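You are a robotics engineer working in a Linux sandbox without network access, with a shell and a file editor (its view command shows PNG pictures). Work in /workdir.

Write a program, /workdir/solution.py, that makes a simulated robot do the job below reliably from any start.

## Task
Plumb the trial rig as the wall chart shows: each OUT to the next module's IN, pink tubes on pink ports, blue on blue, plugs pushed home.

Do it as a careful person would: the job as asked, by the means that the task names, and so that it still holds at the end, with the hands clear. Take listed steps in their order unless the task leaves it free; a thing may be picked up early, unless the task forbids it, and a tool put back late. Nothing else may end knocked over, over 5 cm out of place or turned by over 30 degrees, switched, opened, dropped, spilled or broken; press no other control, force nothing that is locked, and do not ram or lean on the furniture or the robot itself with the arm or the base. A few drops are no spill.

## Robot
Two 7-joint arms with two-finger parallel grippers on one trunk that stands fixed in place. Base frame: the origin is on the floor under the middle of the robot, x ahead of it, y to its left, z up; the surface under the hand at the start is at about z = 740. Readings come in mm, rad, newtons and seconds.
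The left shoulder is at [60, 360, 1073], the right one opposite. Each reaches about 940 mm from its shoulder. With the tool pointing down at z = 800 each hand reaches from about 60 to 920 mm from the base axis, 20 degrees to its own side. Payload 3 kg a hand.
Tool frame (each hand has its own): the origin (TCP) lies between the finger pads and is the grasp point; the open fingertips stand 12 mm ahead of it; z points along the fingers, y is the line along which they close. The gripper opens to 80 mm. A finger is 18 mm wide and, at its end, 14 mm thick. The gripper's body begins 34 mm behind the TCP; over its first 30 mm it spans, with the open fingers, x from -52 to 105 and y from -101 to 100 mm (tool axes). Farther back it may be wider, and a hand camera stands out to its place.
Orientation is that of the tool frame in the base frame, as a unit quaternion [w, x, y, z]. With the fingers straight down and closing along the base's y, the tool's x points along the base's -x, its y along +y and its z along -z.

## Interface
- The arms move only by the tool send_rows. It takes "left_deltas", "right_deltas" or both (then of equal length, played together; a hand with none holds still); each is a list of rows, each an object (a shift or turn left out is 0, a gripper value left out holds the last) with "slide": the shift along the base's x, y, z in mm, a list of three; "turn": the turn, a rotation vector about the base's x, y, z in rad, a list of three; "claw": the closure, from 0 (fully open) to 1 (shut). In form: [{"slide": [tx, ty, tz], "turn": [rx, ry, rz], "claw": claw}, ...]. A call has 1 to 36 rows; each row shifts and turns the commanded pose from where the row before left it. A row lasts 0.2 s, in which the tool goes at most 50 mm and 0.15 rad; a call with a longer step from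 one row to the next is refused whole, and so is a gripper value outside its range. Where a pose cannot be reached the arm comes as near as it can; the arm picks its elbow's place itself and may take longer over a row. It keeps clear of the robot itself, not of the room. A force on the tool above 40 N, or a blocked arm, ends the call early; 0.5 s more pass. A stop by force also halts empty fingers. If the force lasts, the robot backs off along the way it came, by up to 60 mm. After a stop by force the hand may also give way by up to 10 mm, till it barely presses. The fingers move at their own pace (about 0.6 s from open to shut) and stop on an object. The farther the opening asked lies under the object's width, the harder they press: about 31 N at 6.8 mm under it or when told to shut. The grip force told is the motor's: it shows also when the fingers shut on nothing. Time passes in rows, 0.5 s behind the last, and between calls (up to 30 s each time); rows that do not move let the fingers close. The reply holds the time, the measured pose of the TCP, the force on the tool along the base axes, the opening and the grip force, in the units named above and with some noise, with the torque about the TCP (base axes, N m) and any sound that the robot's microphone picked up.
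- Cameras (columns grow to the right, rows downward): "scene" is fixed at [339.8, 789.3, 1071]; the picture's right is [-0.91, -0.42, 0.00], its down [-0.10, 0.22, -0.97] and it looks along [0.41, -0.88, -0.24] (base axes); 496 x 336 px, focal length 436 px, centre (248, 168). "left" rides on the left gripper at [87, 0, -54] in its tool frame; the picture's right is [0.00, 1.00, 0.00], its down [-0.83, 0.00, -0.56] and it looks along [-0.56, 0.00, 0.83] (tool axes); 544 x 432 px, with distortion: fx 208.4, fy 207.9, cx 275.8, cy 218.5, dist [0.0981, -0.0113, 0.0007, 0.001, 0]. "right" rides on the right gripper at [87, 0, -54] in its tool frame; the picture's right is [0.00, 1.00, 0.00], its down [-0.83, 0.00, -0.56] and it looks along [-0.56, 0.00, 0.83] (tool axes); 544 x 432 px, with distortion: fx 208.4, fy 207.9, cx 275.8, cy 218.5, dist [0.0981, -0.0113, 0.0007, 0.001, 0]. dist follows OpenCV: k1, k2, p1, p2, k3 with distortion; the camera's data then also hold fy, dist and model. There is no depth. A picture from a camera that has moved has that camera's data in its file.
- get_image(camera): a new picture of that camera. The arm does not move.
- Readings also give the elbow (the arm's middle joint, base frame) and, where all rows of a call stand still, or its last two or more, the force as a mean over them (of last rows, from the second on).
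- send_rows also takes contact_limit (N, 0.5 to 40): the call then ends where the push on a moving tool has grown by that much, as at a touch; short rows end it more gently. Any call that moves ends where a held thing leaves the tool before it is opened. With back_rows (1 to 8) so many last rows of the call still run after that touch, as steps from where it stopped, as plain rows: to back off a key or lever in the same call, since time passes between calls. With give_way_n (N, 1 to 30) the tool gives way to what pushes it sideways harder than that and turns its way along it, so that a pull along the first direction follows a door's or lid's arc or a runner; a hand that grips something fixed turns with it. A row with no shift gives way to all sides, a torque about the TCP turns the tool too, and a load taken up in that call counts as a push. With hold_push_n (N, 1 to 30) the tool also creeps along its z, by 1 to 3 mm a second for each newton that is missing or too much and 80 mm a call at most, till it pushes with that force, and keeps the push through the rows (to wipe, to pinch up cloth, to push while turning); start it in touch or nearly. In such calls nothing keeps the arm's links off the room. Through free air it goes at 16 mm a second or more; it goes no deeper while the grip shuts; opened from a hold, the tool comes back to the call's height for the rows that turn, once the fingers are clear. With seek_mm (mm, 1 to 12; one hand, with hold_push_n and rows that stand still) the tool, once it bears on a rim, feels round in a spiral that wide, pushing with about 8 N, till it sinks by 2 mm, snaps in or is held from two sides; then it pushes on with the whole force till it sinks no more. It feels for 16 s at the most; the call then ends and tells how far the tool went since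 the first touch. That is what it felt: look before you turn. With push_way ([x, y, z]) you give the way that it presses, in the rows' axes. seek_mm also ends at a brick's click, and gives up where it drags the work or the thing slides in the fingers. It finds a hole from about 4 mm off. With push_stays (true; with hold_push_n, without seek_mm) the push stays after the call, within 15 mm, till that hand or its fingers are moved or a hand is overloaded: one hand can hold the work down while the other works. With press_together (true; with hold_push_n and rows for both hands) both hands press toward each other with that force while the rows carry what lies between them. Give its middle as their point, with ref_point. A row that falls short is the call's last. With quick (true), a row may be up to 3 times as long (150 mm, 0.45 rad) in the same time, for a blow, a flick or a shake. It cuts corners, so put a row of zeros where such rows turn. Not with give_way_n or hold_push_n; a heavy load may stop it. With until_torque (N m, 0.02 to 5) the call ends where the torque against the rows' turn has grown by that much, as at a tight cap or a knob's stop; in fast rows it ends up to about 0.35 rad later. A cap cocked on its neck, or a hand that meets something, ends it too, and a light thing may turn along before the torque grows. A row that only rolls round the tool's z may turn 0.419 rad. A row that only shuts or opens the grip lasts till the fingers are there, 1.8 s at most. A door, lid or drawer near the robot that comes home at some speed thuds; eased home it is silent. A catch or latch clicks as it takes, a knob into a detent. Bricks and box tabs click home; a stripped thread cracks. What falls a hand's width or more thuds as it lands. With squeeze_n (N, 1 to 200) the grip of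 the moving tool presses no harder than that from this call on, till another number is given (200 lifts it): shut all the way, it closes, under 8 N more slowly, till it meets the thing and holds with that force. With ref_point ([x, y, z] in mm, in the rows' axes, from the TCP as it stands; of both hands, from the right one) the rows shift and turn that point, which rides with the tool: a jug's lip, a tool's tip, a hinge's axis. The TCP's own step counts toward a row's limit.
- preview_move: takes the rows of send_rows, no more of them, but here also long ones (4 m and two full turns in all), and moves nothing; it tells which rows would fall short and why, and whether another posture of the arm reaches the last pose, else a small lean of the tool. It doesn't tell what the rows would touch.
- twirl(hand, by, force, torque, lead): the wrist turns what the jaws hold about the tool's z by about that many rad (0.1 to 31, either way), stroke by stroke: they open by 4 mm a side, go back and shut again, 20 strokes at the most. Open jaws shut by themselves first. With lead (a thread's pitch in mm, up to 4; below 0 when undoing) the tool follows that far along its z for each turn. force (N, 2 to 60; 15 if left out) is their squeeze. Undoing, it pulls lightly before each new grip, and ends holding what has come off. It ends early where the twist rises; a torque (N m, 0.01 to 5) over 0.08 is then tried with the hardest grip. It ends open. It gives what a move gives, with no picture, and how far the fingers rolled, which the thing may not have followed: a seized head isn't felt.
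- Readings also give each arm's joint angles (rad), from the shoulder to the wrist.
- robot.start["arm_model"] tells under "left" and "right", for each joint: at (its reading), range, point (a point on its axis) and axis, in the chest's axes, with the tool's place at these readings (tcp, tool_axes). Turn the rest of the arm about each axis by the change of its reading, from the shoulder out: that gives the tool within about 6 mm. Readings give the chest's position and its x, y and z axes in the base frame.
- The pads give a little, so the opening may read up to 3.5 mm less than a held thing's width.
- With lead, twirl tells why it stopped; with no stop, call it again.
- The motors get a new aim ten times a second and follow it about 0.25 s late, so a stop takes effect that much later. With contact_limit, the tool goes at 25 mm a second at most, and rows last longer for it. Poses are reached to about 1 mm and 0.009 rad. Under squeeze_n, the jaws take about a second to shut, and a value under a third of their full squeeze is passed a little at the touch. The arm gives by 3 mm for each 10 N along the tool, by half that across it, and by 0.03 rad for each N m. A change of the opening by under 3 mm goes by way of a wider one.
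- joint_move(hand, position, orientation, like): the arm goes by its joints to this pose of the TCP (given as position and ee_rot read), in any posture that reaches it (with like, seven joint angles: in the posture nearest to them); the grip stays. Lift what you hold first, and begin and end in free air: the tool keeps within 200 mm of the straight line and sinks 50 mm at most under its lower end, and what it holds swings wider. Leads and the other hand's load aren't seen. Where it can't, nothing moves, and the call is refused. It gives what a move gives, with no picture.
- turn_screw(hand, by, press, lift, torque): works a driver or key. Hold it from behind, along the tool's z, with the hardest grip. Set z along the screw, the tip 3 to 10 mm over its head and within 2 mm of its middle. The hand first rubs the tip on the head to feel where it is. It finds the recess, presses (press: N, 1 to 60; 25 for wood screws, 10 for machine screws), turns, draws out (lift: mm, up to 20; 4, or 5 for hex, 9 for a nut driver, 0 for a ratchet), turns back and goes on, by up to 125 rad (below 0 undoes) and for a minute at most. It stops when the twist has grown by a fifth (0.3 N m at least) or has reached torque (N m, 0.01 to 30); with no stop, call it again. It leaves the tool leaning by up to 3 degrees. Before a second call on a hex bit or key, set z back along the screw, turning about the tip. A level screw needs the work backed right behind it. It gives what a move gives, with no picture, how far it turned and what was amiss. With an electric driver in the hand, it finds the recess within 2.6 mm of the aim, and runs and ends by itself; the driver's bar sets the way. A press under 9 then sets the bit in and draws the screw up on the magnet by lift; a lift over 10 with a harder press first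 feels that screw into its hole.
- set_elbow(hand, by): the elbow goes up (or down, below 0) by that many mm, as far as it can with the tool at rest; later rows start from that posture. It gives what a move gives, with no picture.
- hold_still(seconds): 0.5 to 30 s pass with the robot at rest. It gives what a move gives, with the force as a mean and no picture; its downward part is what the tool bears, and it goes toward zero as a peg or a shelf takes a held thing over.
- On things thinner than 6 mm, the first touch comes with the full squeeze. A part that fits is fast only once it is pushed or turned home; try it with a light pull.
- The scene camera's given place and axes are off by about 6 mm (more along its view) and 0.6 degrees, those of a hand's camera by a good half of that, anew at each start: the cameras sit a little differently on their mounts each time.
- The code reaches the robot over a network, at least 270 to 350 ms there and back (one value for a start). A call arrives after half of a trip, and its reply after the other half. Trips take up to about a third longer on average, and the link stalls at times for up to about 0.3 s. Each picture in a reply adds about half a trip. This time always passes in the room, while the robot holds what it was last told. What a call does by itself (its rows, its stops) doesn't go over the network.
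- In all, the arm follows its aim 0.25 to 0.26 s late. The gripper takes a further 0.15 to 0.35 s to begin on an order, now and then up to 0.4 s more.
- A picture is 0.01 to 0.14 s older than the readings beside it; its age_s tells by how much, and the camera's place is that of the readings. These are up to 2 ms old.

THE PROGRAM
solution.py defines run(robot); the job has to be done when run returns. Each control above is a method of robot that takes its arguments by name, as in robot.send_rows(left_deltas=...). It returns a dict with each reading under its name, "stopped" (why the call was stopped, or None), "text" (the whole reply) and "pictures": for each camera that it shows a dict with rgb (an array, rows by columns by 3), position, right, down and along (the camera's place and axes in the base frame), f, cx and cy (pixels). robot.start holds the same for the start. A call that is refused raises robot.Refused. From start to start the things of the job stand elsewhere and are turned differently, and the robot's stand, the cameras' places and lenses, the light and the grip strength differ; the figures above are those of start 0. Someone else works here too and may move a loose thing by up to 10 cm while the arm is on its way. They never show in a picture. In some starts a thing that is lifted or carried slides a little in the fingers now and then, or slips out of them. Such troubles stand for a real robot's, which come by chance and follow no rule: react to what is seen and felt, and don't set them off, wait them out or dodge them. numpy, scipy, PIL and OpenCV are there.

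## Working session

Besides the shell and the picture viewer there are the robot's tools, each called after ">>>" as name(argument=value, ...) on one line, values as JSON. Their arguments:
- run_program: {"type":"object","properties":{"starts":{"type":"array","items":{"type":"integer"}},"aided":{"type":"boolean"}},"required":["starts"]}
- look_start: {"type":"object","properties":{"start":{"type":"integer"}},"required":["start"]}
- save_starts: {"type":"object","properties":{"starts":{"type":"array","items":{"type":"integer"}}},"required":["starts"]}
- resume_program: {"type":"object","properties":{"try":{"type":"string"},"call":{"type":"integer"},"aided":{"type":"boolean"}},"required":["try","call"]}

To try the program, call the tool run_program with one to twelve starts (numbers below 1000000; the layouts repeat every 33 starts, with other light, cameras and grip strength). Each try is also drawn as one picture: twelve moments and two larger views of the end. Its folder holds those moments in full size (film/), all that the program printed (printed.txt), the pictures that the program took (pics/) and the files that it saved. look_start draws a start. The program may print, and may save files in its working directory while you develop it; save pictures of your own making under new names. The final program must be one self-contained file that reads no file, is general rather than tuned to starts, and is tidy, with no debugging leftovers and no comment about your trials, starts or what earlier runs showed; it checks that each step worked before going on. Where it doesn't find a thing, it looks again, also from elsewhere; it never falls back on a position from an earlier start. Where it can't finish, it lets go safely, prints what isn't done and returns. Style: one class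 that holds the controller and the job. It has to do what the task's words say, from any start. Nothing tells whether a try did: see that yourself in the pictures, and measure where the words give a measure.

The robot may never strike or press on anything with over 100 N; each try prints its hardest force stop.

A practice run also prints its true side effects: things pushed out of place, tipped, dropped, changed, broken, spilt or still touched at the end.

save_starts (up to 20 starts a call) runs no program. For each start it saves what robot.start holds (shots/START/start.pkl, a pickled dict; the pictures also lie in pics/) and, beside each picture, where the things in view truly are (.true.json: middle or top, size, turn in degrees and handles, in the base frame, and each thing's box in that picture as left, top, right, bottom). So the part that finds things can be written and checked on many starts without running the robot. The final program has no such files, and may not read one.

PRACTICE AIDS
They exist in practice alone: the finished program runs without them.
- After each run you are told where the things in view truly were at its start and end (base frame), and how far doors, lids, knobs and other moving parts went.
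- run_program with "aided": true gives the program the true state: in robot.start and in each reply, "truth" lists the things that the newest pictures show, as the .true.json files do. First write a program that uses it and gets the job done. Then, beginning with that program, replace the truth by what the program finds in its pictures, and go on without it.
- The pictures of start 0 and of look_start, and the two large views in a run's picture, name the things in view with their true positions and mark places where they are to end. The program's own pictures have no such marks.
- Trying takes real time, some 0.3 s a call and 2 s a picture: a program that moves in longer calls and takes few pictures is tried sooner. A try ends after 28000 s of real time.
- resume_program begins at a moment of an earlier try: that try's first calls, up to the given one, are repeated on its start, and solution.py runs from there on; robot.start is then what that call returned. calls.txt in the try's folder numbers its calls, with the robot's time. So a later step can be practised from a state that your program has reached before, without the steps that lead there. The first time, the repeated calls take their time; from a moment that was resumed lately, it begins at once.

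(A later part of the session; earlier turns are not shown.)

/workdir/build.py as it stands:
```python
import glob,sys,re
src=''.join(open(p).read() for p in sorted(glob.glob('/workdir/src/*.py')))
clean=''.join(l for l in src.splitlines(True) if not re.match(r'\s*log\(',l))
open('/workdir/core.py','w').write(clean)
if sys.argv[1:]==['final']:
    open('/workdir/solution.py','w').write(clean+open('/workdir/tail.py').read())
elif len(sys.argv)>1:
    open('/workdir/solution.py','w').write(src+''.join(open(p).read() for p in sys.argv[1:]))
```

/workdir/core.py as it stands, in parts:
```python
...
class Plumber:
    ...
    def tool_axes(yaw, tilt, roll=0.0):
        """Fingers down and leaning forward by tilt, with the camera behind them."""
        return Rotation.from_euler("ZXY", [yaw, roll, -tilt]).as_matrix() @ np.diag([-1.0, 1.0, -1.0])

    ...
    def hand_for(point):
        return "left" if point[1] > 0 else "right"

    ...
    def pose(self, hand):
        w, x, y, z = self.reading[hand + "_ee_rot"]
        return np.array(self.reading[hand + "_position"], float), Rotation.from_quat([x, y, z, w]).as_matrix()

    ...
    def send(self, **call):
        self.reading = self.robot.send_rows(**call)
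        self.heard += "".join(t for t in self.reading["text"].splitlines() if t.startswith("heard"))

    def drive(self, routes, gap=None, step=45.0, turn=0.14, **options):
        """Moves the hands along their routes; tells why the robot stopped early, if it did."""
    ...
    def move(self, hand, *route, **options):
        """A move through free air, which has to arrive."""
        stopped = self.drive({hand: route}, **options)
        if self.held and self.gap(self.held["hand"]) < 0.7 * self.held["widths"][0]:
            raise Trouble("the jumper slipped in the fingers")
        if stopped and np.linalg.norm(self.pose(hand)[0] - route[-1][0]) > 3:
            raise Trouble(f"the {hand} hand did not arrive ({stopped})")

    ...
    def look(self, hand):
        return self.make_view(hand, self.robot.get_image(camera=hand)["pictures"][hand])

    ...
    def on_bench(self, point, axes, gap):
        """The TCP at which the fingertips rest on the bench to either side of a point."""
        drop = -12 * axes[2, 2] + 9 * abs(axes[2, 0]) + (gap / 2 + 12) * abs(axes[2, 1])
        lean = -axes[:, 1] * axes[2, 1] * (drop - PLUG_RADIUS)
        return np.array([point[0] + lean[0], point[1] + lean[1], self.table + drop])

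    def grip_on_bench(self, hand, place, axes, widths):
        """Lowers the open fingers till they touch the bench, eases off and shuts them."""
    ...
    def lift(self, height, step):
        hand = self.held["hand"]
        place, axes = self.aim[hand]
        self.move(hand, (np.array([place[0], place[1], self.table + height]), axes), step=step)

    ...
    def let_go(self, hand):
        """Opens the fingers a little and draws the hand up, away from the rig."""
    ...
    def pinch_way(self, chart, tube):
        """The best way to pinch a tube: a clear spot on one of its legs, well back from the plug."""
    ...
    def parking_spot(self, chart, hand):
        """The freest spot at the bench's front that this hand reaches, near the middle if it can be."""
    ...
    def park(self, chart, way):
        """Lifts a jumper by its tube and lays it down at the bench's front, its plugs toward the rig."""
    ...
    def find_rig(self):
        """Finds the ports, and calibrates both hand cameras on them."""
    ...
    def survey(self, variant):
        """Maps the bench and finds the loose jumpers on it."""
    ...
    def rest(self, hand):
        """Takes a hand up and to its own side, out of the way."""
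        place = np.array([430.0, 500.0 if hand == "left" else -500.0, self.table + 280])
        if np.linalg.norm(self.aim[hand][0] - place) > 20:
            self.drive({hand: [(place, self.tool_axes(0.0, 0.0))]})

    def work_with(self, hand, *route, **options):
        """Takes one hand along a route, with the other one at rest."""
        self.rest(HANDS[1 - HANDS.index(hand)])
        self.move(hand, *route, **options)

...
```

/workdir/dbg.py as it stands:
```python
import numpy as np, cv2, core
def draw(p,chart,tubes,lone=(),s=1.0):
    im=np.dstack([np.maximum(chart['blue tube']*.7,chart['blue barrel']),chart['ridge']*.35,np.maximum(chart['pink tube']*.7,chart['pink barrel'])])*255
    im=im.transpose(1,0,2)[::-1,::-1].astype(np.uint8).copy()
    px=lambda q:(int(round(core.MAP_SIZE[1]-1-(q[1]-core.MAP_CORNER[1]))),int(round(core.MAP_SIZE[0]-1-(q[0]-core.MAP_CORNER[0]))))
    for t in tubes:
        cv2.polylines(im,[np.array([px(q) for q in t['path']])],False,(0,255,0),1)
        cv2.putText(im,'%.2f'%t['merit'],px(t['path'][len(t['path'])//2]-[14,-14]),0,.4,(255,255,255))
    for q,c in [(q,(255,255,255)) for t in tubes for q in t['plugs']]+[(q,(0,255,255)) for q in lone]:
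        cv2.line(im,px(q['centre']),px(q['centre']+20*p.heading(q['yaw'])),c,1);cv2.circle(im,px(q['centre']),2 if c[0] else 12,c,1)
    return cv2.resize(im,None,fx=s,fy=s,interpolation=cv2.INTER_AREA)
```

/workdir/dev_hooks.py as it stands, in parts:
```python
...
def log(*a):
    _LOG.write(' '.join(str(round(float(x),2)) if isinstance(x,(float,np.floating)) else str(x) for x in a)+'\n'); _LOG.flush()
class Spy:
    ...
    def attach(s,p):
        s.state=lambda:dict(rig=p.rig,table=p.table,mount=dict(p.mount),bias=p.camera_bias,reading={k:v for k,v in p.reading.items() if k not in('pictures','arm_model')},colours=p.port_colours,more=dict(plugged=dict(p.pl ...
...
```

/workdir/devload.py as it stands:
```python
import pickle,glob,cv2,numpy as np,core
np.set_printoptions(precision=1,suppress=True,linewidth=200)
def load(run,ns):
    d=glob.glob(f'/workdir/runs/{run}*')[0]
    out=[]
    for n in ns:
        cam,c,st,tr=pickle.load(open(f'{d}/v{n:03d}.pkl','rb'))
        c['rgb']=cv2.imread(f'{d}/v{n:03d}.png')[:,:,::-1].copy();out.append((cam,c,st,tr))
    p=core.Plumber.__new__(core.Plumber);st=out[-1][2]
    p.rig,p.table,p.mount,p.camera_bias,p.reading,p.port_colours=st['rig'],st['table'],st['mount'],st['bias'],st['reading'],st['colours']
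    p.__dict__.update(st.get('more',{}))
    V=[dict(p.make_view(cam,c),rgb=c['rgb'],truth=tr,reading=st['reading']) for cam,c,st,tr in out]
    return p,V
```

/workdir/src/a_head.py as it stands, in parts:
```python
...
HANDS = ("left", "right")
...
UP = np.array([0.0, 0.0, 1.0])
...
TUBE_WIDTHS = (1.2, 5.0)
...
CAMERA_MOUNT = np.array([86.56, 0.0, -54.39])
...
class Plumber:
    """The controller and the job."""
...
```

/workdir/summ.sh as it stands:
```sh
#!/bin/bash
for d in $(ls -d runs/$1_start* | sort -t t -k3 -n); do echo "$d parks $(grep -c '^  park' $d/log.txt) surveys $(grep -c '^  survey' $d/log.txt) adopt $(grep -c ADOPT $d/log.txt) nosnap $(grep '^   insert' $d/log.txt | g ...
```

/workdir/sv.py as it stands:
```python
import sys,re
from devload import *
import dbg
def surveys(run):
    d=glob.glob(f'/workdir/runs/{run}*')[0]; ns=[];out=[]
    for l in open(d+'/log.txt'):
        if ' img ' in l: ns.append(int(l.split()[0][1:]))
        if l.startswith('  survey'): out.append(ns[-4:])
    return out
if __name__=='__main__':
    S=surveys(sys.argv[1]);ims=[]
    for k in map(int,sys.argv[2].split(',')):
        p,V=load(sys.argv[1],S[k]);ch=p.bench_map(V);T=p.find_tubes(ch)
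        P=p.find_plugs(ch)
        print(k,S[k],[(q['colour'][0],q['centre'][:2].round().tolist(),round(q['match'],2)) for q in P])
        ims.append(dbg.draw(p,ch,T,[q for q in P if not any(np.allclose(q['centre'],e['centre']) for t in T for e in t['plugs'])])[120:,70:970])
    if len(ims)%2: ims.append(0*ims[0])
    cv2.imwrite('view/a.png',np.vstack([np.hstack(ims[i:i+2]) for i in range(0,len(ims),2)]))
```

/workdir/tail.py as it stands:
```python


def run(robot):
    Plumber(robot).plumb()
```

```bash
cd /workdir; cp -r src src_v4; ./summ.sh 022; grep -E "CONNECT|TROUBLE|^  park|^  survey" runs/022_start27/log.txt | cut -c1-200 | sed -n 1,90p
```

```text
runs/022_start1 parks 9 surveys 17 adopt 0 nosnap 0 trouble 0 changed 0 rig [777.1 244.9] 1.25 740.54 10 pbpbbpbppbbpbpbp done 15+1 max 10.5
runs/022_start3 parks 4 surveys 12 adopt 0 nosnap 0 trouble 0 changed 0 rig [721.5 225.4] 12.88 740.42 10 pbpbbpbppbbpbpbp done 15+1 max 10.0
runs/022_start8 parks 4 surveys 12 adopt 0 nosnap 0 trouble 0 changed 0 rig [769.6 345.6] -1.48 740.51 10 pbpbbpbppbbpbpbp done 15+1 max 10.2
runs/022_start13 parks 6 surveys 14 adopt 0 nosnap 0 trouble 0 changed 0 rig [840.5 232. ] -12.35 740.44 10 pbpbbpbppbbpbpbp done 15+1 max 9.8
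runs/022_start14 parks 8 surveys 16 adopt 0 nosnap 0 trouble 0 changed 0 rig [764.8 193.6] 5.34 740.59 10 pbpbbpbppbbpbpbp done 15+1 max 10.2
runs/022_start21 parks 6 surveys 14 adopt 0 nosnap 0 trouble 1 changed 0 rig [740.1 191.9] 6.66 740.35 10 pbpbbpbppbbpbpbp done 15+1 max 10.2
runs/022_start22 parks 5 surveys 14 adopt 0 nosnap 0 trouble 1 changed 0 rig [724.9 220.9] 6.16 740.42 10 pbpbbpbppbbpbpbp done 15+1 max 10.0
runs/022_start25 parks 7 surveys 15 adopt 0 nosnap 0 trouble 0 changed 0 rig [825.2 231.9] -6.69 740.4 10 pbpbbpbppbbpbpbp done 15+1 max 10.8
runs/022_start27 parks 137 surveys 144 adopt 0 nosnap 0 trouble 10 changed 0 rig [791.7 307.6] 0.3 740.36 10 pbpbbpbppbbpbpbp done 11+1 max 10.0
runs/022_start29 parks 7 surveys 15 adopt 1 nosnap 0 trouble 0 changed 0 rig [764.  175.8] 0.67 740.9 10 pbpbbpbppbbpbpbp done 15+1 max 10.2
runs/022_start30 parks 8 surveys 16 adopt 0 nosnap 0 trouble 4 changed 0 rig [787.2 322.9] -6.52 740.71 10 pbpbbpbppbbpbpbp done 15+1 max 10.5
runs/022_start31 parks 6 surveys 14 adopt 0 nosnap 0 trouble 0 changed 0 rig [791.6 206.6] -3.66 740.54 10 pbpbbpbppbbpbpbp done 15+1 max 10.0
CONNECT 0 2
  survey [('p', 2, 0, 488, 125), ('b', 2, 0, 583, 124), ('p', 2, 0, 292, 153), ('b', 2, 0, 351, 168), ('p', 2, 0, 151, 119), ('b', 2, 0, 132, 238), ('b', 2, 0, 190, 181), ('p', 2, 0, -18, 139)]
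  park 0.0 [690.5 142.  752.4] -> [400.   0.] 1.0
  survey [('p', 2, 0, 487, 126), ('b', 2, 0, 583, 125), ('p', 2, 0, 292, 153), ('b', 2, 0, 351, 168), ('p', 2, 0, 315, 408), ('b', 2, 0, 138, 231), ('b', 2, 0, 190, 181), ('p', 2, 0, -18, 139)]
  park 0.11 [575.4 149.  752.4] -> [400. -90.] 1.0
  survey [('p', 2, 0, 488, 125), ('b', 2, 0, 387, 367), ('b', 2, 0, 583, 124), ('b', 2, 0, 403, 404), ('p', 2, 0, 292, 153), ('b', 2, 0, 351, 168), ('p', 2, 0, 313, 402), ('p', 2, 0, -18, 140)]
  park 0.11 [666.1 304.9 752.4] -> [400.  90.] 1.0
  survey [('p', 2, 0, 487, 125), ('b', 2, 0, 403, 404), ('b', 2, 0, 387, 367), ('b', 2, 0, 583, 125), ('p', 2, 0, 292, 153), ('b', 2, 0, 351, 168), ('p', 2, 0, 313, 402), ('p', 2, 0, 217, 401)]
CONNECT 1 3
  survey [('p', 2, 0, 488, 126), ('b', 2, 0, 583, 124), ('b', 2, 0, 388, 368), ('b', 2, 0, 403, 404), ('p', 2, 0, 292, 153), ('b', 2, 0, 351, 168), ('p', 2, 0, 313, 402)]
CONNECT 4 6
  survey [('p', 2, 0, 488, 125), ('b', 2, 0, 387, 367), ('b', 2, 0, 583, 124), ('b', 2, 0, 403, 404), ('p', 2, 0, 292, 153), ('p', 2, 0, 313, 402)]
  park 0.03 [650.9  -6.3 752.4] -> [400.  90.] 1.0
  survey [('p', 2, 0, 488, 125), ('b', 2, 0, 388, 368), ('b', 2, 0, 402, 403), ('b', 2, 0, 583, 125), ('p', 2, 0, 215, 401), ('p', 2, 0, 313, 402)]
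  park 0.01 [ 399.7 -116.7  752.4] -> [ 400. -190.] 1.0
  survey [('p', 2, 0, 487, 125), ('b', 2, 0, 583, 124), ('b', 2, 0, 496, 408), ('b', 2, 0, 509, 367), ('p', 2, 0, 215, 402), ('p', 2, 0, 313, 401)]
  park 0.0 [ 400.3 -216.9  752.4] -> [400. 190.] 1.0
  survey [('p', 2, 0, 488, 125), ('b', 2, 0, 583, 125), ('p', 2, 0, 214, 402), ('p', 2, 0, 313, 402), ('b', 2, 0, 135, 369), ('b', 2, 0, 126, 407)]
  park 0.03 [396.8 154.  752.4] -> [400. -90.] 1.0
  survey [('b', 2, 0, 399, 371), ('p', 2, 0, 488, 125), ('b', 2, 0, 583, 124), ('b', 2, 0, 394, 405), ('p', 2, 0, 215, 401), ('p', 2, 0, 313, 401)]
  park 0.02 [ 400.3 -114.1  752.4] -> [ 400. -180.] 1.0
  survey [('b', 2, 0, 483, 404), ('p', 2, 0, 487, 125), ('b', 2, 0, 492, 372), ('b', 2, 0, 583, 124), ('p', 2, 0, 215, 401), ('p', 2, 0, 312, 402)]
  park 0.04 [ 401.6 -205.1  752.4] -> [400. 190.] 1.0
  survey [('p', 2, 0, 488, 125), ('b', 2, 0, 583, 124), ('p', 2, 0, 215, 401), ('p', 2, 0, 313, 401), ('b', 2, 0, 119, 372), ('b', 2, 0, 118, 403)]
  park 0.01 [418.6 209.1 752.4] -> [400. -90.] -1.0
  survey [('b', 2, 0, 403, 398), ('p', 2, 0, 488, 125), ('b', 2, 0, 583, 125), ('b', 2, 0, 396, 420), ('p', 2, 0, 215, 401), ('p', 2, 0, 313, 401)]
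  park 0.01 [384.4 -67.1 752.4] -> [400. 190.] -1.0
  survey [('p', 2, 0, 488, 125), ('b', 2, 0, 583, 124), ('p', 2, 0, 313, 401), ('p', 2, 0, 215, 401), ('b', 2, 0, 122, 380), ('b', 2, 0, 117, 402)]
  park 0.02 [401.7 214.8 752.4] -> [400. -90.] -1.0
  survey [('b', 2, 0, 400, 382), ('p', 2, 0, 488, 125), ('b', 2, 0, 396, 404), ('b', 2, 0, 583, 125), ('p', 2, 0, 313, 402), ('p', 2, 0, 215, 401)]
  park 0.03 [ 678.7 -254.8  752.4] -> [400. 190.] -1.0
  survey [('p', 2, 0, 487, 126), ('b', 2, 0, 400, 382), ('b', 2, 0, 396, 404), ('p', 2, 0, 216, 401), ('p', 2, 0, 313, 401), ('b', 2, 0, 117, 403)]
CONNECT 5 7
  survey [('p', 2, 0, 488, 125), ('b', 2, 0, 401, 383), ('b', 2, 0, 396, 404), ('p', 2, 0, 215, 401), ('p', 2, 0, 313, 401)]
CONNECT 9 10
  survey [('p', 2, 0, 488, 125), ('b', 2, 0, 401, 383), ('b', 2, 0, 396, 404), ('p', 2, 0, 314, 402)]
  park 0.12 [ 674.5 -157.2  752.4] -> [400.  90.] -1.0
  survey [('b', 2, 0, 403, 386), ('b', 2, 0, 394, 400), ('p', 2, 0, 313, 402), ('p', 2, 0, 214, 403)]
  park 0.08 [401.  -64.2 752.4] -> [400. 180.] -1.0
  survey [('p', 2, 0, 215, 403), ('p', 2, 0, 313, 401), ('b', 2, 0, 133, 385), ('b', 2, 0, 125, 401)]
  park 0.0 [397.8 154.7 752.4] -> [400. -90.] 1.0
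  survey [('b', 2, 0, 402, 383), ('b', 2, 0, 395, 398), ('p', 2, 0, 215, 403), ('p', 2, 0, 313, 401)]
  park 0.01 [ 404.6 -115.2  752.4] -> [ 400. -180.] 1.0
  survey [('b', 2, 0, 487, 399), ('b', 2, 0, 491, 394), ('p', 2, 0, 313, 401), ('p', 2, 0, 215, 403)]
  park 0.0 [ 397.2 -205.   752.4] -> [400. -90.] 1.0
  survey [('b', 2, 0, 397, 397), ('b', 2, 0, 400, 388), ('p', 2, 0, 215, 403), ('p', 2, 0, 313, 401)]
  park 0.0 [ 402.1 -115.1  752.4] -> [ 400. -180.] 1.0
  survey [('b', 2, 0, 492, 389), ('p', 2, 0, 215, 402), ('p', 2, 0, 312, 400)]
  survey [('p', 2, 0, 215, 402), ('p', 2, 0, 313, 402), ('b', 2, 0, 492, 389), ('b', 2, 0, 488, 405)]
  park 0.09 [ 394.6 -205.1  752.4] -> [400. -90.] 1.0
  survey [('p', 2, 0, 215, 403), ('p', 2, 0, 313, 401), ('b', 2, 0, 400, 386), ('b', 2, 0, 395, 395)]
  park 0.03 [ 428.8 -113.4  752.4] -> [ 400. -190.] 1.0
  survey [('p', 2, 0, 215, 403), ('p', 2, 0, 313, 402), ('b', 2, 0, 504, 415), ('b', 2, 0, 494, 430)]
  park 0.17 [ 372.5 -167.8  752.4] -> [400. -90.] -1.0
  survey [('p', 2, 0, 215, 402), ('p', 2, 0, 313, 402), ('b', 2, 0, 399, 392), ('b', 2, 0, 393, 394)]
  park 0.6 [ 380.4 -111.7  752.4] -> [400. 180.] 1.0
TROUBLE 9 10 the fingers came down on something
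  survey [('p', 2, 0, 215, 403), ('p', 2, 0, 313, 401), ('b', 2, 0, 403, 392), ('b', 2, 0, 390, 395)]
  park 0.52 [ 432.7 -136.   752.4] -> [400. 180.] 1.0
  survey [('p', 2, 0, 215, 403), ('p', 2, 0, 312, 402), ('b', 2, 0, 394, 399), ('b', 2, 0, 141, 428)]
CONNECT 15 13
  survey [('p', 2, 0, 215, 403), ('p', 2, 0, 313, 401), ('b', 2, 0, 140, 428)]
CONNECT 14 12
  survey [('p', 2, 0, 313, 401), ('b', 2, 0, 140, 427)]
  park 0.42 [384.1 145.9 752.4] -> [400. -90.] 1.0
  survey [('p', 2, 0, 312, 401), ('b', 2, 0, 402, 414)]
  park 0.1 [ 395.9 -117.1  752.4] -> [400. 110.] 1.0
  survey [('b', 2, 0, 212, 410), ('p', 2, 0, 313, 402)]
  park 0.29 [387.4 106.5 752.4] -> [400. -90.] -1.0
TROUBLE 14 12 the tube is no longer where it was
  survey [('b', 2, 0, 213, 411), ('p', 2, 0, 313, 401)]
  park 0.31 [388.3  72.5 752.4] -> [400. -90.] 1.0
  survey [('p', 2, 0, 312, 401), ('b', 2, 0, 409, 403)]
  park 0.06 [ 408.3 -125.1  752.4] -> [400. 110.] 1.0
  survey [('b', 2, 0, 210, 413), ('p', 2, 0, 312, 401)]
  park 0.27 [390.2  75.5 752.4] -> [400. -90.] 1.0
  survey [('p', 2, 0, 313, 402), ('b', 2, 0, 411, 407)]
  park 0.25 [393.6 -81.4 752.4] -> [400. 110.] -1.0
TROUBLE 14 12 the tube is no longer where it was
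  survey [('p', 2, 0, 312, 401), ('b', 2, 0, 411, 408)]
  park 0.23 [ 399.9 -128.8  752.4] -> [400. 120.] 1.0
  survey [('b', 2, 0, 202, 412), ('p', 2, 0, 313, 401)]
  park 0.26 [388.9  84.1 752.4] -> [400. -90.] 1.0
  survey [('p', 2, 0, 313, 401), ('b', 2, 0, 411, 407)]
  park 0.16 [ 403.2 -129.9  752.4] -> [400. 110.] 1.0
  survey [('b', 2, 0, 210, 414), ('p', 2, 0, 313, 402)]
  park 0.41 [383.2  77.3 752.4] -> [400. -90.] 1.0
  survey [('p', 2, 0, 313, 402), ('b', 2, 0, 407, 401)]
  park 0.14 [ 408.  -122.8  752.4] -> [400. 110.] 1.0
  survey [('p', 2, 0, 313, 401), ('b', 2, 0, 209, 409)]
```

```bash
cd /workdir && sed -i 's/\[120:,70:970\]/[300:,220:820]/' sv.py && python3 - <<'E'
import re
s=open('/workdir/sv.py').read()
s=s.replace("""    if len(ims)%2: ims.append(0*ims[0])
    cv2.imwrite('view/a.png',np.vstack([np.hstack(ims[i:i+2]) for i in range(0,len(ims),2)]))""","""    while len(ims)%3: ims.append(0*ims[0])
    cv2.imwrite('view/a.png',np.vstack([np.hstack(ims[i:i+3]) for i in range(0,len(ims),3)]))""")
open('/workdir/sv.py','w').write(s)
E
python3 sv.py 022_start27 0,1,2,6,7,8,12,18,24
```

```text
0 [17, 18, 20, 21] [('p', [742.0, -142.0], np.float64(0.9)), ('p', [721.0, -6.0], np.float64(0.91)), ('p', [721.0, 33.0], np.float64(0.93)), ('p', [752.0, -179.0], np.float64(0.9)), ('p', [734.0, 316.0], np.float64(0.89)), ('p', [729.0, 355.0], np.float64(0.89)), ('p', [747.0, 187.0], np.float64(0.9)), ('p', [757.0, 150.0], np.float64(0.91)), ('b', [693.0, 92.0], np.float64(0.93)), ('b', [752.0, -282.0], np.float64(0.95)), ('b', [668.0, 62.0], np.float64(0.94)), ('b', [746.0, -244.0], np.float64(0.94)), ('b', [707.0, -49.0], np.float64(0.95)), ('b', [696.0, -87.0], np.float64(0.96)), ('b', [634.0, 190.0], np.float64(0.94)), ('b', [633.0, 152.0], np.float64(0.92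))]
1 [37, 38, 40, 41] [('p', [720.0, -6.0], np.float64(0.92)), ('p', [721.0, 33.0], np.float64(0.94)), ('p', [742.0, -142.0], np.float64(0.91)), ('p', [460.0, 20.0], np.float64(0.92)), ('p', [752.0, -179.0], np.float64(0.9)), ('p', [468.0, -18.0], np.float64(0.91)), ('p', [734.0, 316.0], np.float64(0.89)), ('p', [729.0, 355.0], np.float64(0.9)), ('b', [693.0, 92.0], np.float64(0.93)), ('b', [752.0, -282.0], np.float64(0.94)), ('b', [668.0, 62.0], np.float64(0.94)), ('b', [745.0, -244.0], np.float64(0.94)), ('b', [707.0, -50.0], np.float64(0.94)), ('b', [641.0, 192.0], np.float64(0.93)), ('b', [696.0, -87.0], np.float64(0.95)), ('b', [642.0, 162.0], np.float64(0.93))]
2 [57, 58, 60, 61] [('p', [721.0, -6.0], np.float64(0.92)), ('p', [474.0, 0.0], np.float64(0.92)), ('p', [721.0, 33.0], np.float64(0.94)), ('p', [752.0, -179.0], np.float64(0.9)), ('p', [742.0, -142.0], np.float64(0.9)), ('p', [464.0, 22.0], np.float64(0.91)), ('p', [734.0, 316.0], np.float64(0.88)), ('p', [729.0, 355.0], np.float64(0.9)), ('b', [468.0, -116.0], np.float64(0.92)), ('b', [752.0, -282.0], np.float64(0.95)), ('b', [745.0, -244.0], np.float64(0.95)), ('b', [471.0, -93.0], np.float64(0.91)), ('b', [707.0, -49.0], np.float64(0.95)), ('b', [696.0, -87.0], np.float64(0.95)), ('b', [501.0, -40.0], np.float64(0.9)), ('b', [469.0, -21.0], np.float64(0.85))]
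6 [179, 180, 182, 183] [('p', [475.0, 0.0], np.float64(0.92)), ('p', [471.0, 65.0], np.float64(0.92)), ('p', [742.0, -142.0], np.float64(0.9)), ('p', [464.0, 22.0], np.float64(0.92)), ('p', [752.0, -180.0], np.float64(0.91)), ('p', [472.0, 117.0], np.float64(0.93)), ('b', [468.0, -116.0], np.float64(0.93)), ('b', [752.0, -282.0], np.float64(0.95)), ('b', [745.0, -244.0], np.float64(0.95)), ('b', [501.0, -40.0], np.float64(0.91)), ('b', [471.0, -93.0], np.float64(0.92)), ('b', [469.0, -21.0], np.float64(0.85))]
7 [199, 200, 202, 203] [('p', [471.0, 65.0], np.float64(0.93)), ('p', [475.0, 0.0], np.float64(0.92)), ('p', [742.0, -142.0], np.float64(0.9)), ('p', [752.0, -179.0], np.float64(0.91)), ('p', [473.0, 117.0], np.float64(0.93)), ('p', [466.0, 24.0], np.float64(0.92)), ('b', [509.0, -168.0], np.float64(0.93)), ('b', [752.0, -283.0], np.float64(0.95)), ('b', [745.0, -244.0], np.float64(0.95)), ('b', [475.0, -246.0], np.float64(0.92)), ('b', [468.0, -216.0], np.float64(0.91)), ('b', [464.0, -147.0], np.float64(0.92))]
8 [219, 220, 222, 223] [('p', [471.0, 66.0], np.float64(0.93)), ('p', [472.0, 118.0], np.float64(0.93)), ('p', [474.0, 0.0], np.float64(0.92)), ('p', [742.0, -142.0], np.float64(0.9)), ('p', [752.0, -180.0], np.float64(0.9)), ('p', [465.0, 23.0], np.float64(0.92)), ('b', [515.0, 174.0], np.float64(0.93)), ('b', [745.0, -244.0], np.float64(0.95)), ('b', [752.0, -283.0], np.float64(0.95)), ('b', [464.0, 211.0], np.float64(0.91)), ('b', [486.0, 172.0], np.float64(0.77)), ('b', [465.0, 151.0], np.float64(0.77))]
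12 [299, 300, 302, 303] [('p', [471.0, 65.0], np.float64(0.92)), ('p', [742.0, -142.0], np.float64(0.91)), ('p', [475.0, 1.0], np.float64(0.92)), ('p', [752.0, -179.0], np.float64(0.9)), ('p', [472.0, 117.0], np.float64(0.92)), ('p', [465.0, 24.0], np.float64(0.91)), ('b', [752.0, -283.0], np.float64(0.95)), ('b', [479.0, -150.0], np.float64(0.92)), ('b', [745.0, -244.0], np.float64(0.95)), ('b', [455.0, -119.0], np.float64(0.93)), ('b', [452.0, -66.0], np.float64(0.93)), ('b', [464.0, -51.0], np.float64(0.91))]
18 [461, 462, 464, 465] [('p', [472.0, 67.0], np.float64(0.92)), ('p', [469.0, 114.0], np.float64(0.92)), ('p', [475.0, 0.0], np.float64(0.92)), ('p', [465.0, 23.0], np.float64(0.91)), ('b', [494.0, -148.0], np.float64(0.91)), ('b', [469.0, -65.0], np.float64(0.94)), ('b', [470.0, -118.0], np.float64(0.91)), ('b', [481.0, -51.0], np.float64(0.88))]
24 [569, 570, 572, 573] [('p', [469.0, 114.0], np.float64(0.95)), ('p', [465.0, 23.0], np.float64(0.93)), ('p', [474.0, 0.0], np.float64(0.92)), ('p', [471.0, 67.0], np.float64(0.95)), ('b', [480.0, -167.0], np.float64(0.94)), ('b', [496.0, -208.0], np.float64(0.91)), ('b', [467.0, -201.0], np.float64(0.9)), ('b', [463.0, -172.0], np.float64(0.68))]
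```

View /workdir/view/a.png

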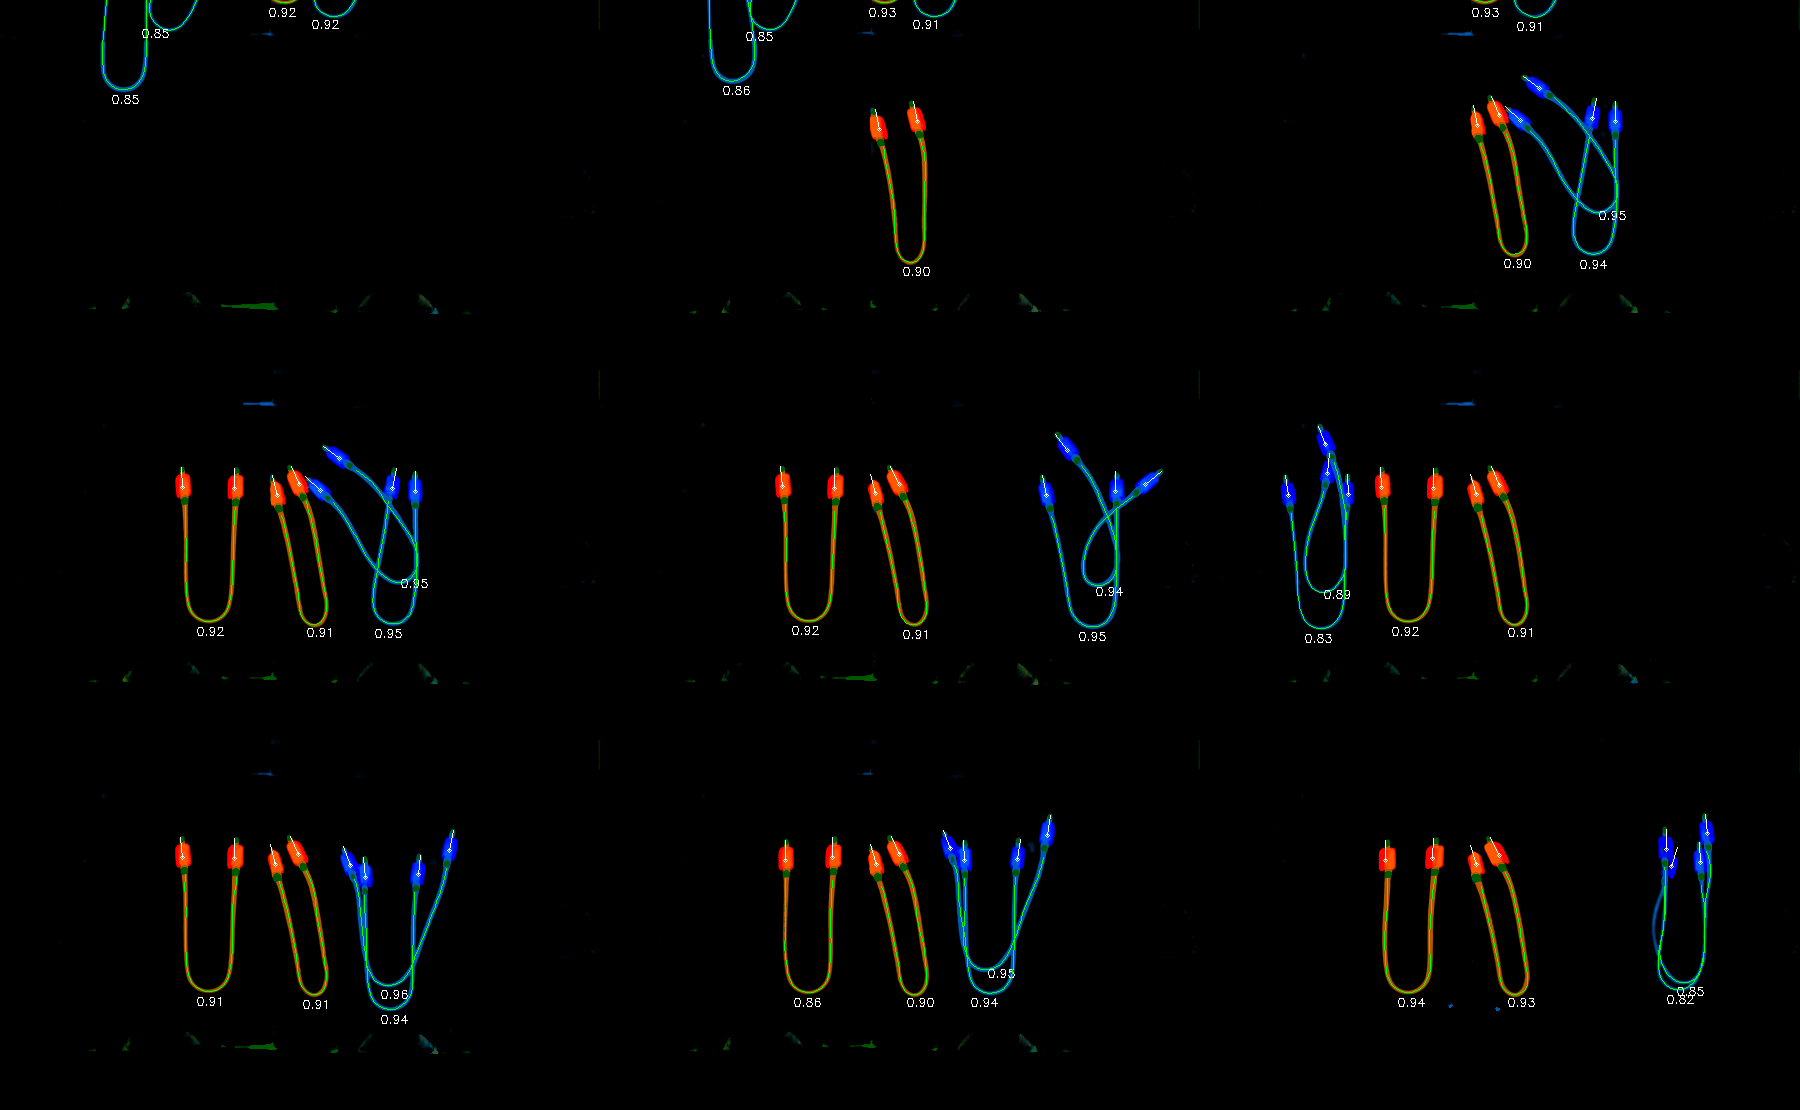

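```bash
cd /workdir && python3 sv.py 022_start27 30,32,33,34,36,38,50,90,143 | cut -c1-250
```

```text
30 [708, 709, 711, 712] [('p', [469.0, 114.0], np.float64(0.95)), ('p', [465.0, 24.0], np.float64(0.94)), ('p', [474.0, 1.0], np.float64(0.92)), ('p', [471.0, 67.0], np.float64(0.95)), ('b', [433.0, 177.0], np.float64(0.94)), ('b', [451.0, 157.0], np
32 [769, 770, 772, 773] [('p', [465.0, 24.0], np.float64(0.94)), ('p', [475.0, 1.0], np.float64(0.93)), ('b', [467.0, -109.0], np.float64(0.9)), ('b', [450.0, -97.0], np.float64(0.95))]
33 [789, 790, 792, 793] [('p', [465.0, 24.0], np.float64(0.94)), ('p', [474.0, 1.0], np.float64(0.93)), ('b', [452.0, 92.0], np.float64(0.96)), ('b', [468.0, 79.0], np.float64(0.94))]
34 [805, 806, 808, 809] [('p', [465.0, 23.0], np.float64(0.94)), ('p', [474.0, 0.0], np.float64(0.93)), ('b', [452.0, 92.0], np.float64(0.97)), ('b', [468.0, 79.0], np.float64(0.94))]
36 [845, 846, 848, 849] [('p', [465.0, 24.0], np.float64(0.94)), ('p', [474.0, 1.0], np.float64(0.93)), ('b', [449.0, 103.0], np.float64(0.97)), ('b', [466.0, 90.0], np.float64(0.94))]
38 [881, 882, 884, 885] [('p', [465.0, 24.0], np.float64(0.93)), ('p', [475.0, 1.0], np.float64(0.92)), ('b', [470.0, -133.0], np.float64(0.92)), ('b', [456.0, -109.0], np.float64(0.93))]
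50 [1119, 1120, 1122, 1123] [('p', [465.0, 24.0], np.float64(0.94)), ('p', [475.0, 1.0], np.float64(0.93)), ('b', [450.0, 117.0], np.float64(0.96)), ('b', [466.0, 102.0], np.float64(0.96))]
90 [1926, 1927, 1929, 1930] [('p', [465.0, 24.0], np.float64(0.94)), ('p', [474.0, 1.0], np.float64(0.92)), ('b', [450.0, 110.0], np.float64(0.96)), ('b', [467.0, 95.0], np.float64(0.94))]
143 [2995, 2996, 2998, 2999] [('p', [465.0, 24.0], np.float64(0.94)), ('p', [475.0, 1.0], np.float64(0.93)), ('b', [470.0, -109.0], np.float64(0.9)), ('b', [454.0, -97.0], np.float64(0.94))]
```

View /workdir/view/a.png

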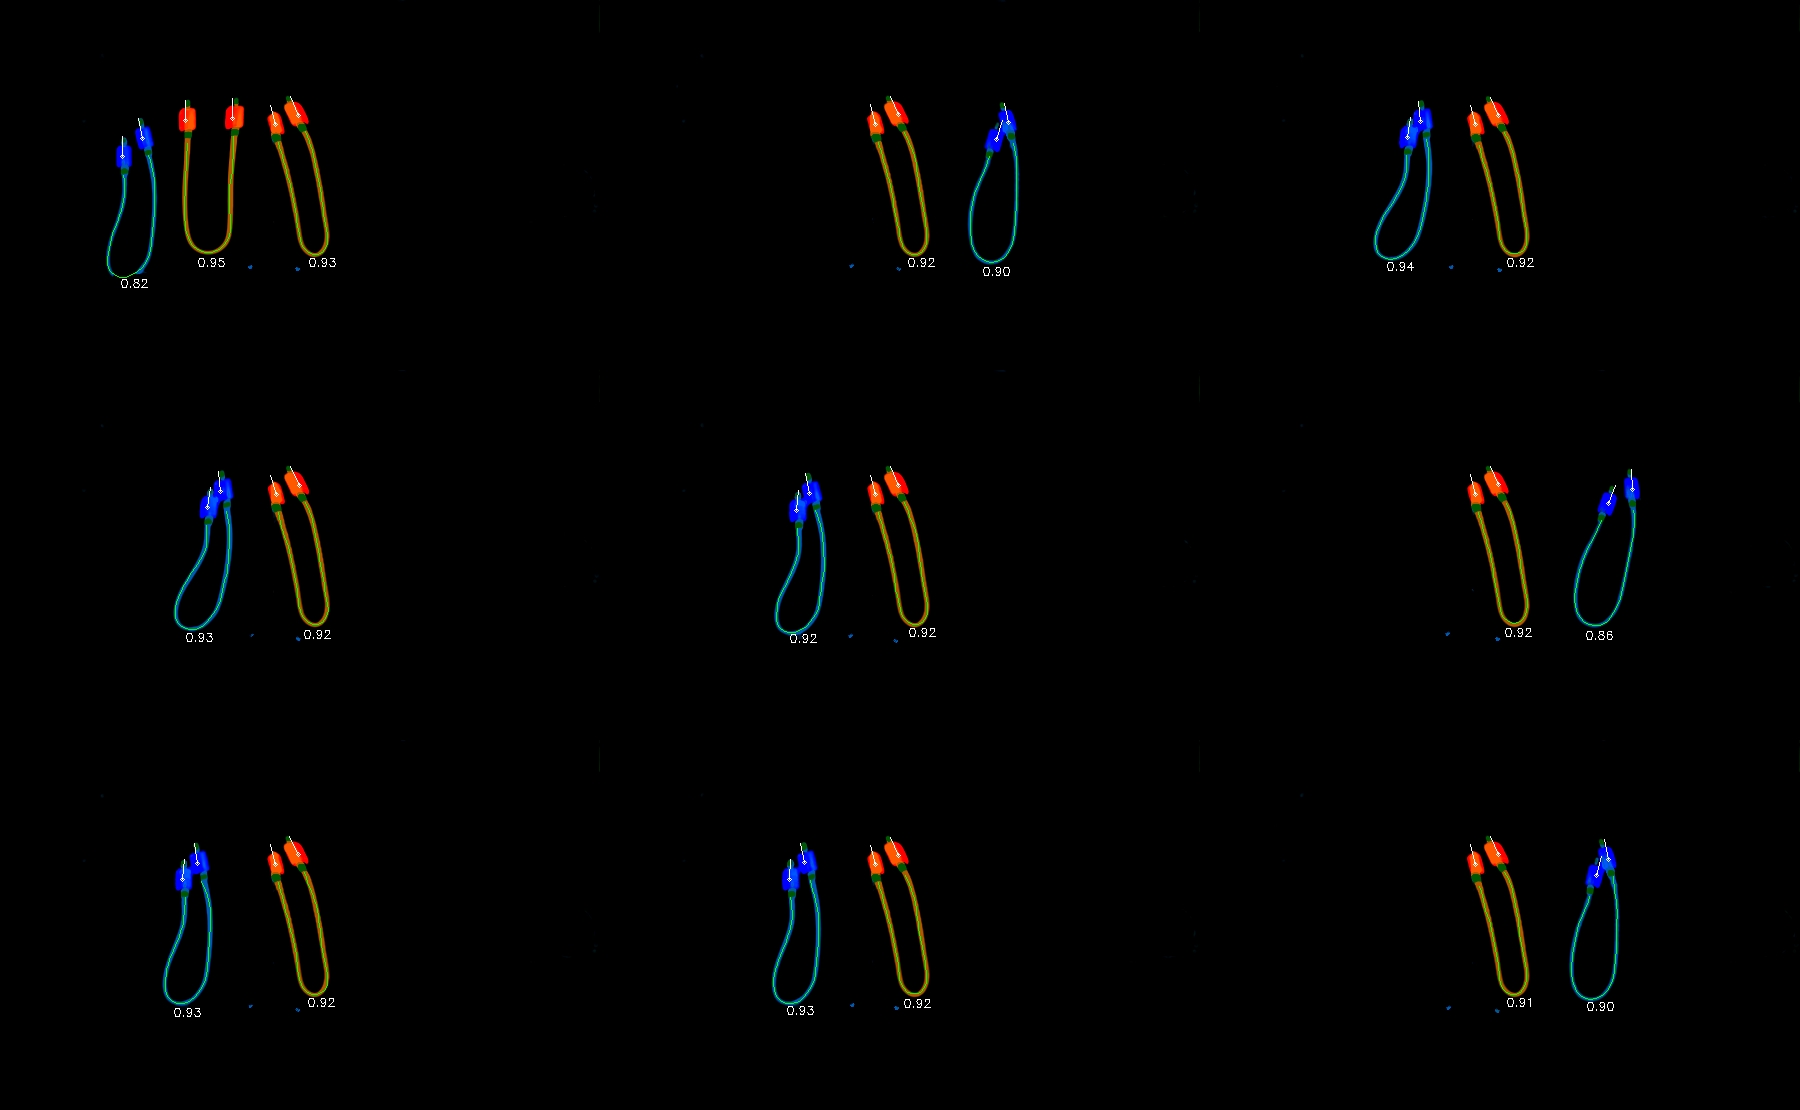

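```bash
cd /workdir && cat > exp9.py <<'E'

def side_look(p, hand, tag):
    other = HANDS[1 - HANDS.index(hand)]
    s = 1 if other == 'left' else -1
    here = p.pose(hand)[0]
    axes = p.tool_axes(-s * 1.45, 0.85)
    eye = np.array([here[0] - 20, here[1] + s * 330, p.table + 230])
    p.drive({other: [(eye - axes @ CAMERA_MOUNT, axes)]}, gap=80)
    p.look(other); log('SIDE', tag, p.robot.n)

def crossing(tubes):
    return [t for t in tubes if any(cdist(t['path'], u['path']).min() < 4 for u in tubes if u is not t)]

def park2(p, chart, way, tilt, shake):
    place, axes = way["place"], way["axes"]
    hand = p.hand_for(place)
    spot = p.parking_spot(chart, hand)
    log('  park', way["cost"], place, '->', spot, way["side"])
    p.work_with(hand, (place + 115 * UP, axes), (place + 40 * UP, axes), gap=17)
    p.grip_on_bench(hand, place, axes, TUBE_WIDTHS)
    p.held = {"hand": hand, "widths": TUBE_WIDTHS, "home": (place, axes), "carry height": 200.0}
    p.lift(200.0, step=30)
    axes, aside = way["laid axes"], np.array([0.0, way["side"], 0.0])
    if tilt:
        here = p.aim[hand][0]
        p.move(hand, (here, axes))
        side_look(p, hand, 'level')
        p.move(hand, (here + 60 * UP, p.tool_axes(0, -0.9)))
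        side_look(p, hand, 'tilted')
        rows = [{'slide': [0, 0, -30]}, {'slide': [0, 0, 30]}] * 4
        p.send(**{hand + '_deltas': rows})
        side_look(p, hand, 'shaken')
        rows = [{'slide': [0, 40, 0]}, {'slide': [0, -40, 0]}] * 4
        p.send(**{hand + '_deltas': rows})
        side_look(p, hand, 'swung')
        p.rest(HANDS[1 - HANDS.index(hand)])
    down = p.on_bench(spot, axes, 4) - 25 * aside + 2 * UP
    p.move(hand, (down + [30, 0, 186] + 60 * aside, axes))
    if not tilt:
        side_look(p, hand, 'plain')
        p.rest(HANDS[1 - HANDS.index(hand)])
    stations = (down + [15, 0, 100] + 60 * aside, down + 20 * UP + 15 * aside, down)
    p.move(hand, *[(station, axes) for station in stations], step=25)
    p.let_go(hand)

def run(robot):
    spy=Spy(robot); p=Plumber(spy); spy.attach(p)
    p.find_rig()
    chart, tubes = p.survey(0)
    near = lambda tubes, xy: min(tubes, key=lambda t: np.linalg.norm(t['path'].mean(0) - xy))
    p.park(chart, p.pinch_way(chart, near(tubes, [673, 156])))
    chart, tubes = p.survey(0)
    park2(p, chart, p.pinch_way(chart, near(tubes, [555, 174])), False, False)
    for k in range(2):
        chart, tubes = p.survey(0)
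        c = [t for t in crossing(tubes) if t['path'].mean(0)[0] < 500]
        log('CROSS', len(c))
        if not c: break
        park2(p, chart, min((p.pinch_way(chart, t) for t in c), key=lambda w: w['cost']), True, True)
    p.survey(0)
E
python3 build.py dev_hooks.py exp9.py
```

```text
(no output)
```

>>> run_program(starts=[27,60,93], aided=true)

```text
start 27: the program ran to its end; ended at 169 s after 73 calls; force stops 0; side effects: none; picture: runs/023_start27/film.png
truly, at the start (base frame, mm): pink jumper tube middle [653.0, 325.0, 743.0]; pink luer plug middle [729.0, 355.0, 746.0], turned -82.0 degrees; pink luer plug middle [735.0, 316.0, 746.0], turned -82.0 degrees; blue jumper tube middle [555.0, 174.0, 743.0]; blue luer plug middle [635.0, 190.0, 746.0], turned -93.0 degrees; blue luer plug middle [633.0, 152.0, 746.0], turned -92.0 degrees; pink jumper tube middle [673.0, 156.0, 743.0]; pink luer plug middle [747.0, 187.0, 746.0], turned -74.0 degrees; pink luer plug middle [757.0, 150.0, 746.0], turned -74.0 degrees; blue jumper tube middle [612.0, 116.0, 743.0]; blue luer plug middle [693.0, 92.0, 746.0], turned -129.0 degrees; blue luer plug middle [668.0, 62.0, 746.0], turned -129.0 degrees; pink jumper tube middle [642.0, 15.0, 743.0]; pink luer plug middle [721.0, 33.0, 746.0], turned -91.0 degrees; pink luer plug middle [721.0, -6.0, 746.0], turned -91.0 degrees; blue jumper tube middle [626.0, -45.0, 743.0]
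truly, at the end (base frame, mm): pink jumper tube middle [653.0, 325.0, 743.0]; pink luer plug middle [729.0, 355.0, 746.0], turned -82.0 degrees; pink luer plug middle [735.0, 316.0, 746.0], turned -82.0 degrees; blue jumper tube middle [390.0, -89.0, 743.0]; blue luer plug middle [468.0, -65.0, 746.0], turned -88.0 degrees; blue luer plug middle [471.0, -114.0, 746.0], turned -93.0 degrees; pink jumper tube middle [390.0, -9.0, 743.0]; pink luer plug middle [465.0, 18.0, 746.0], turned -77.0 degrees; pink luer plug middle [472.0, -18.0, 746.0], turned -75.0 degrees; blue jumper tube middle [612.0, 117.0, 743.0]; blue luer plug middle [692.0, 92.0, 746.0], turned -129.0 degrees; blue luer plug middle [668.0, 62.0, 746.0], turned -129.0 degrees; pink jumper tube middle [642.0, 15.0, 743.0]; pink luer plug middle [721.0, 33.0, 746.0], turned -91.0 degrees; pink luer plug middle [721.0, -6.0, 746.0], turned -91.0 degrees; blue jumper tube middle [626.0, -45.0, 743.0]

start 60: the program ran to its end; ended at 280 s after 129 calls; force stops 0; side effects: none; picture: runs/023_start60/film.png
truly, at the start (base frame, mm): pink jumper tube middle [653.0, 325.0, 743.0]; pink luer plug middle [729.0, 355.0, 746.0], turned -82.0 degrees; pink luer plug middle [735.0, 316.0, 746.0], turned -82.0 degrees; blue jumper tube middle [555.0, 174.0, 743.0]; blue luer plug middle [635.0, 190.0, 746.0], turned -93.0 degrees; blue luer plug middle [633.0, 152.0, 746.0], turned -92.0 degrees; pink jumper tube middle [673.0, 156.0, 743.0]; pink luer plug middle [747.0, 187.0, 746.0], turned -74.0 degrees; pink luer plug middle [757.0, 150.0, 746.0], turned -74.0 degrees; blue jumper tube middle [612.0, 116.0, 743.0]; blue luer plug middle [693.0, 92.0, 746.0], turned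 -129.0 degrees; blue luer plug middle [668.0, 62.0, 746.0], turned -129.0 degrees; pink jumper tube middle [642.0, 15.0, 743.0]; pink luer plug middle [721.0, 33.0, 746.0], turned -91.0 degrees; pink luer plug middle [721.0, -6.0, 746.0], turned -91.0 degrees; blue jumper tube middle [626.0, -45.0, 743.0]
truly, at the end (base frame, mm): pink jumper tube middle [653.0, 325.0, 743.0]; pink luer plug middle [729.0, 355.0, 746.0], turned -82.0 degrees; pink luer plug middle [735.0, 316.0, 746.0], turned -82.0 degrees; blue jumper tube middle [393.0, 85.0, 745.0]; blue luer plug middle [473.0, 104.0, 746.0], turned -90.0 degrees; blue luer plug middle [472.0, 66.0, 747.0], turned -90.0 degrees; pink jumper tube middle [387.0, -8.0, 743.0]; pink luer plug middle [461.0, 21.0, 746.0], turned -76.0 degrees; pink luer plug middle [469.0, -17.0, 746.0], turned -75.0 degrees; blue jumper tube middle [432.0, 91.0, 745.0]; blue luer plug middle [519.0, 104.0, 747.0], turned 121.0 degrees; blue luer plug middle [492.0, 136.0, 747.0], turned 118.0 degrees; pink jumper tube middle [642.0, 15.0, 743.0]; pink luer plug middle [721.0, 33.0, 746.0], turned -91.0 degrees; pink luer plug middle [721.0, -6.0, 746.0], turned -91.0 degrees; blue jumper tube middle [626.0, -45.0, 743.0]

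start 93: the program ran to its end; ended at 162 s after 73 calls; force stops 0; side effects: none; picture: runs/023_start93/film.png
truly, at the start (base frame, mm): pink jumper tube middle [653.0, 325.0, 743.0]; pink luer plug middle [729.0, 355.0, 746.0], turned -82.0 degrees; pink luer plug middle [735.0, 316.0, 746.0], turned -82.0 degrees; blue jumper tube middle [555.0, 174.0, 743.0]; blue luer plug middle [635.0, 190.0, 746.0], turned -93.0 degrees; blue luer plug middle [633.0, 152.0, 746.0], turned -92.0 degrees; pink jumper tube middle [673.0, 156.0, 743.0]; pink luer plug middle [747.0, 187.0, 746.0], turned -74.0 degrees; pink luer plug middle [757.0, 150.0, 746.0], turned -74.0 degrees; blue jumper tube middle [612.0, 116.0, 743.0]; blue luer plug middle [693.0, 92.0, 746.0], turned -129.0 degrees; blue luer plug middle [668.0, 62.0, 746.0], turned -129.0 degrees; pink jumper tube middle [642.0, 15.0, 743.0]; pink luer plug middle [721.0, 33.0, 746.0], turned -91.0 degrees; pink luer plug middle [721.0, -6.0, 746.0], turned -91.0 degrees; blue jumper tube middle [626.0, -45.0, 743.0]
truly, at the end (base frame, mm): pink jumper tube middle [653.0, 325.0, 743.0]; pink luer plug middle [729.0, 355.0, 746.0], turned -82.0 degrees; pink luer plug middle [735.0, 316.0, 746.0], turned -82.0 degrees; blue jumper tube middle [392.0, 91.0, 743.0]; blue luer plug middle [470.0, 115.0, 746.0], turned -89.0 degrees; blue luer plug middle [472.0, 67.0, 746.0], turned -93.0 degrees; pink jumper tube middle [388.0, -8.0, 743.0]; pink luer plug middle [463.0, 20.0, 746.0], turned -77.0 degrees; pink luer plug middle [471.0, -17.0, 746.0], turned -75.0 degrees; blue jumper tube middle [612.0, 116.0, 743.0]; blue luer plug middle [692.0, 91.0, 746.0], turned -129.0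 degrees; blue luer plug middle [668.0, 62.0, 746.0], turned -129.0 degrees; pink jumper tube middle [642.0, 15.0, 743.0]; pink luer plug middle [721.0, 33.0, 746.0], turned -91.0 degrees; pink luer plug middle [721.0, -6.0, 746.0], turned -91.0 degrees; blue jumper tube middle [626.0, -45.0, 743.0]
```

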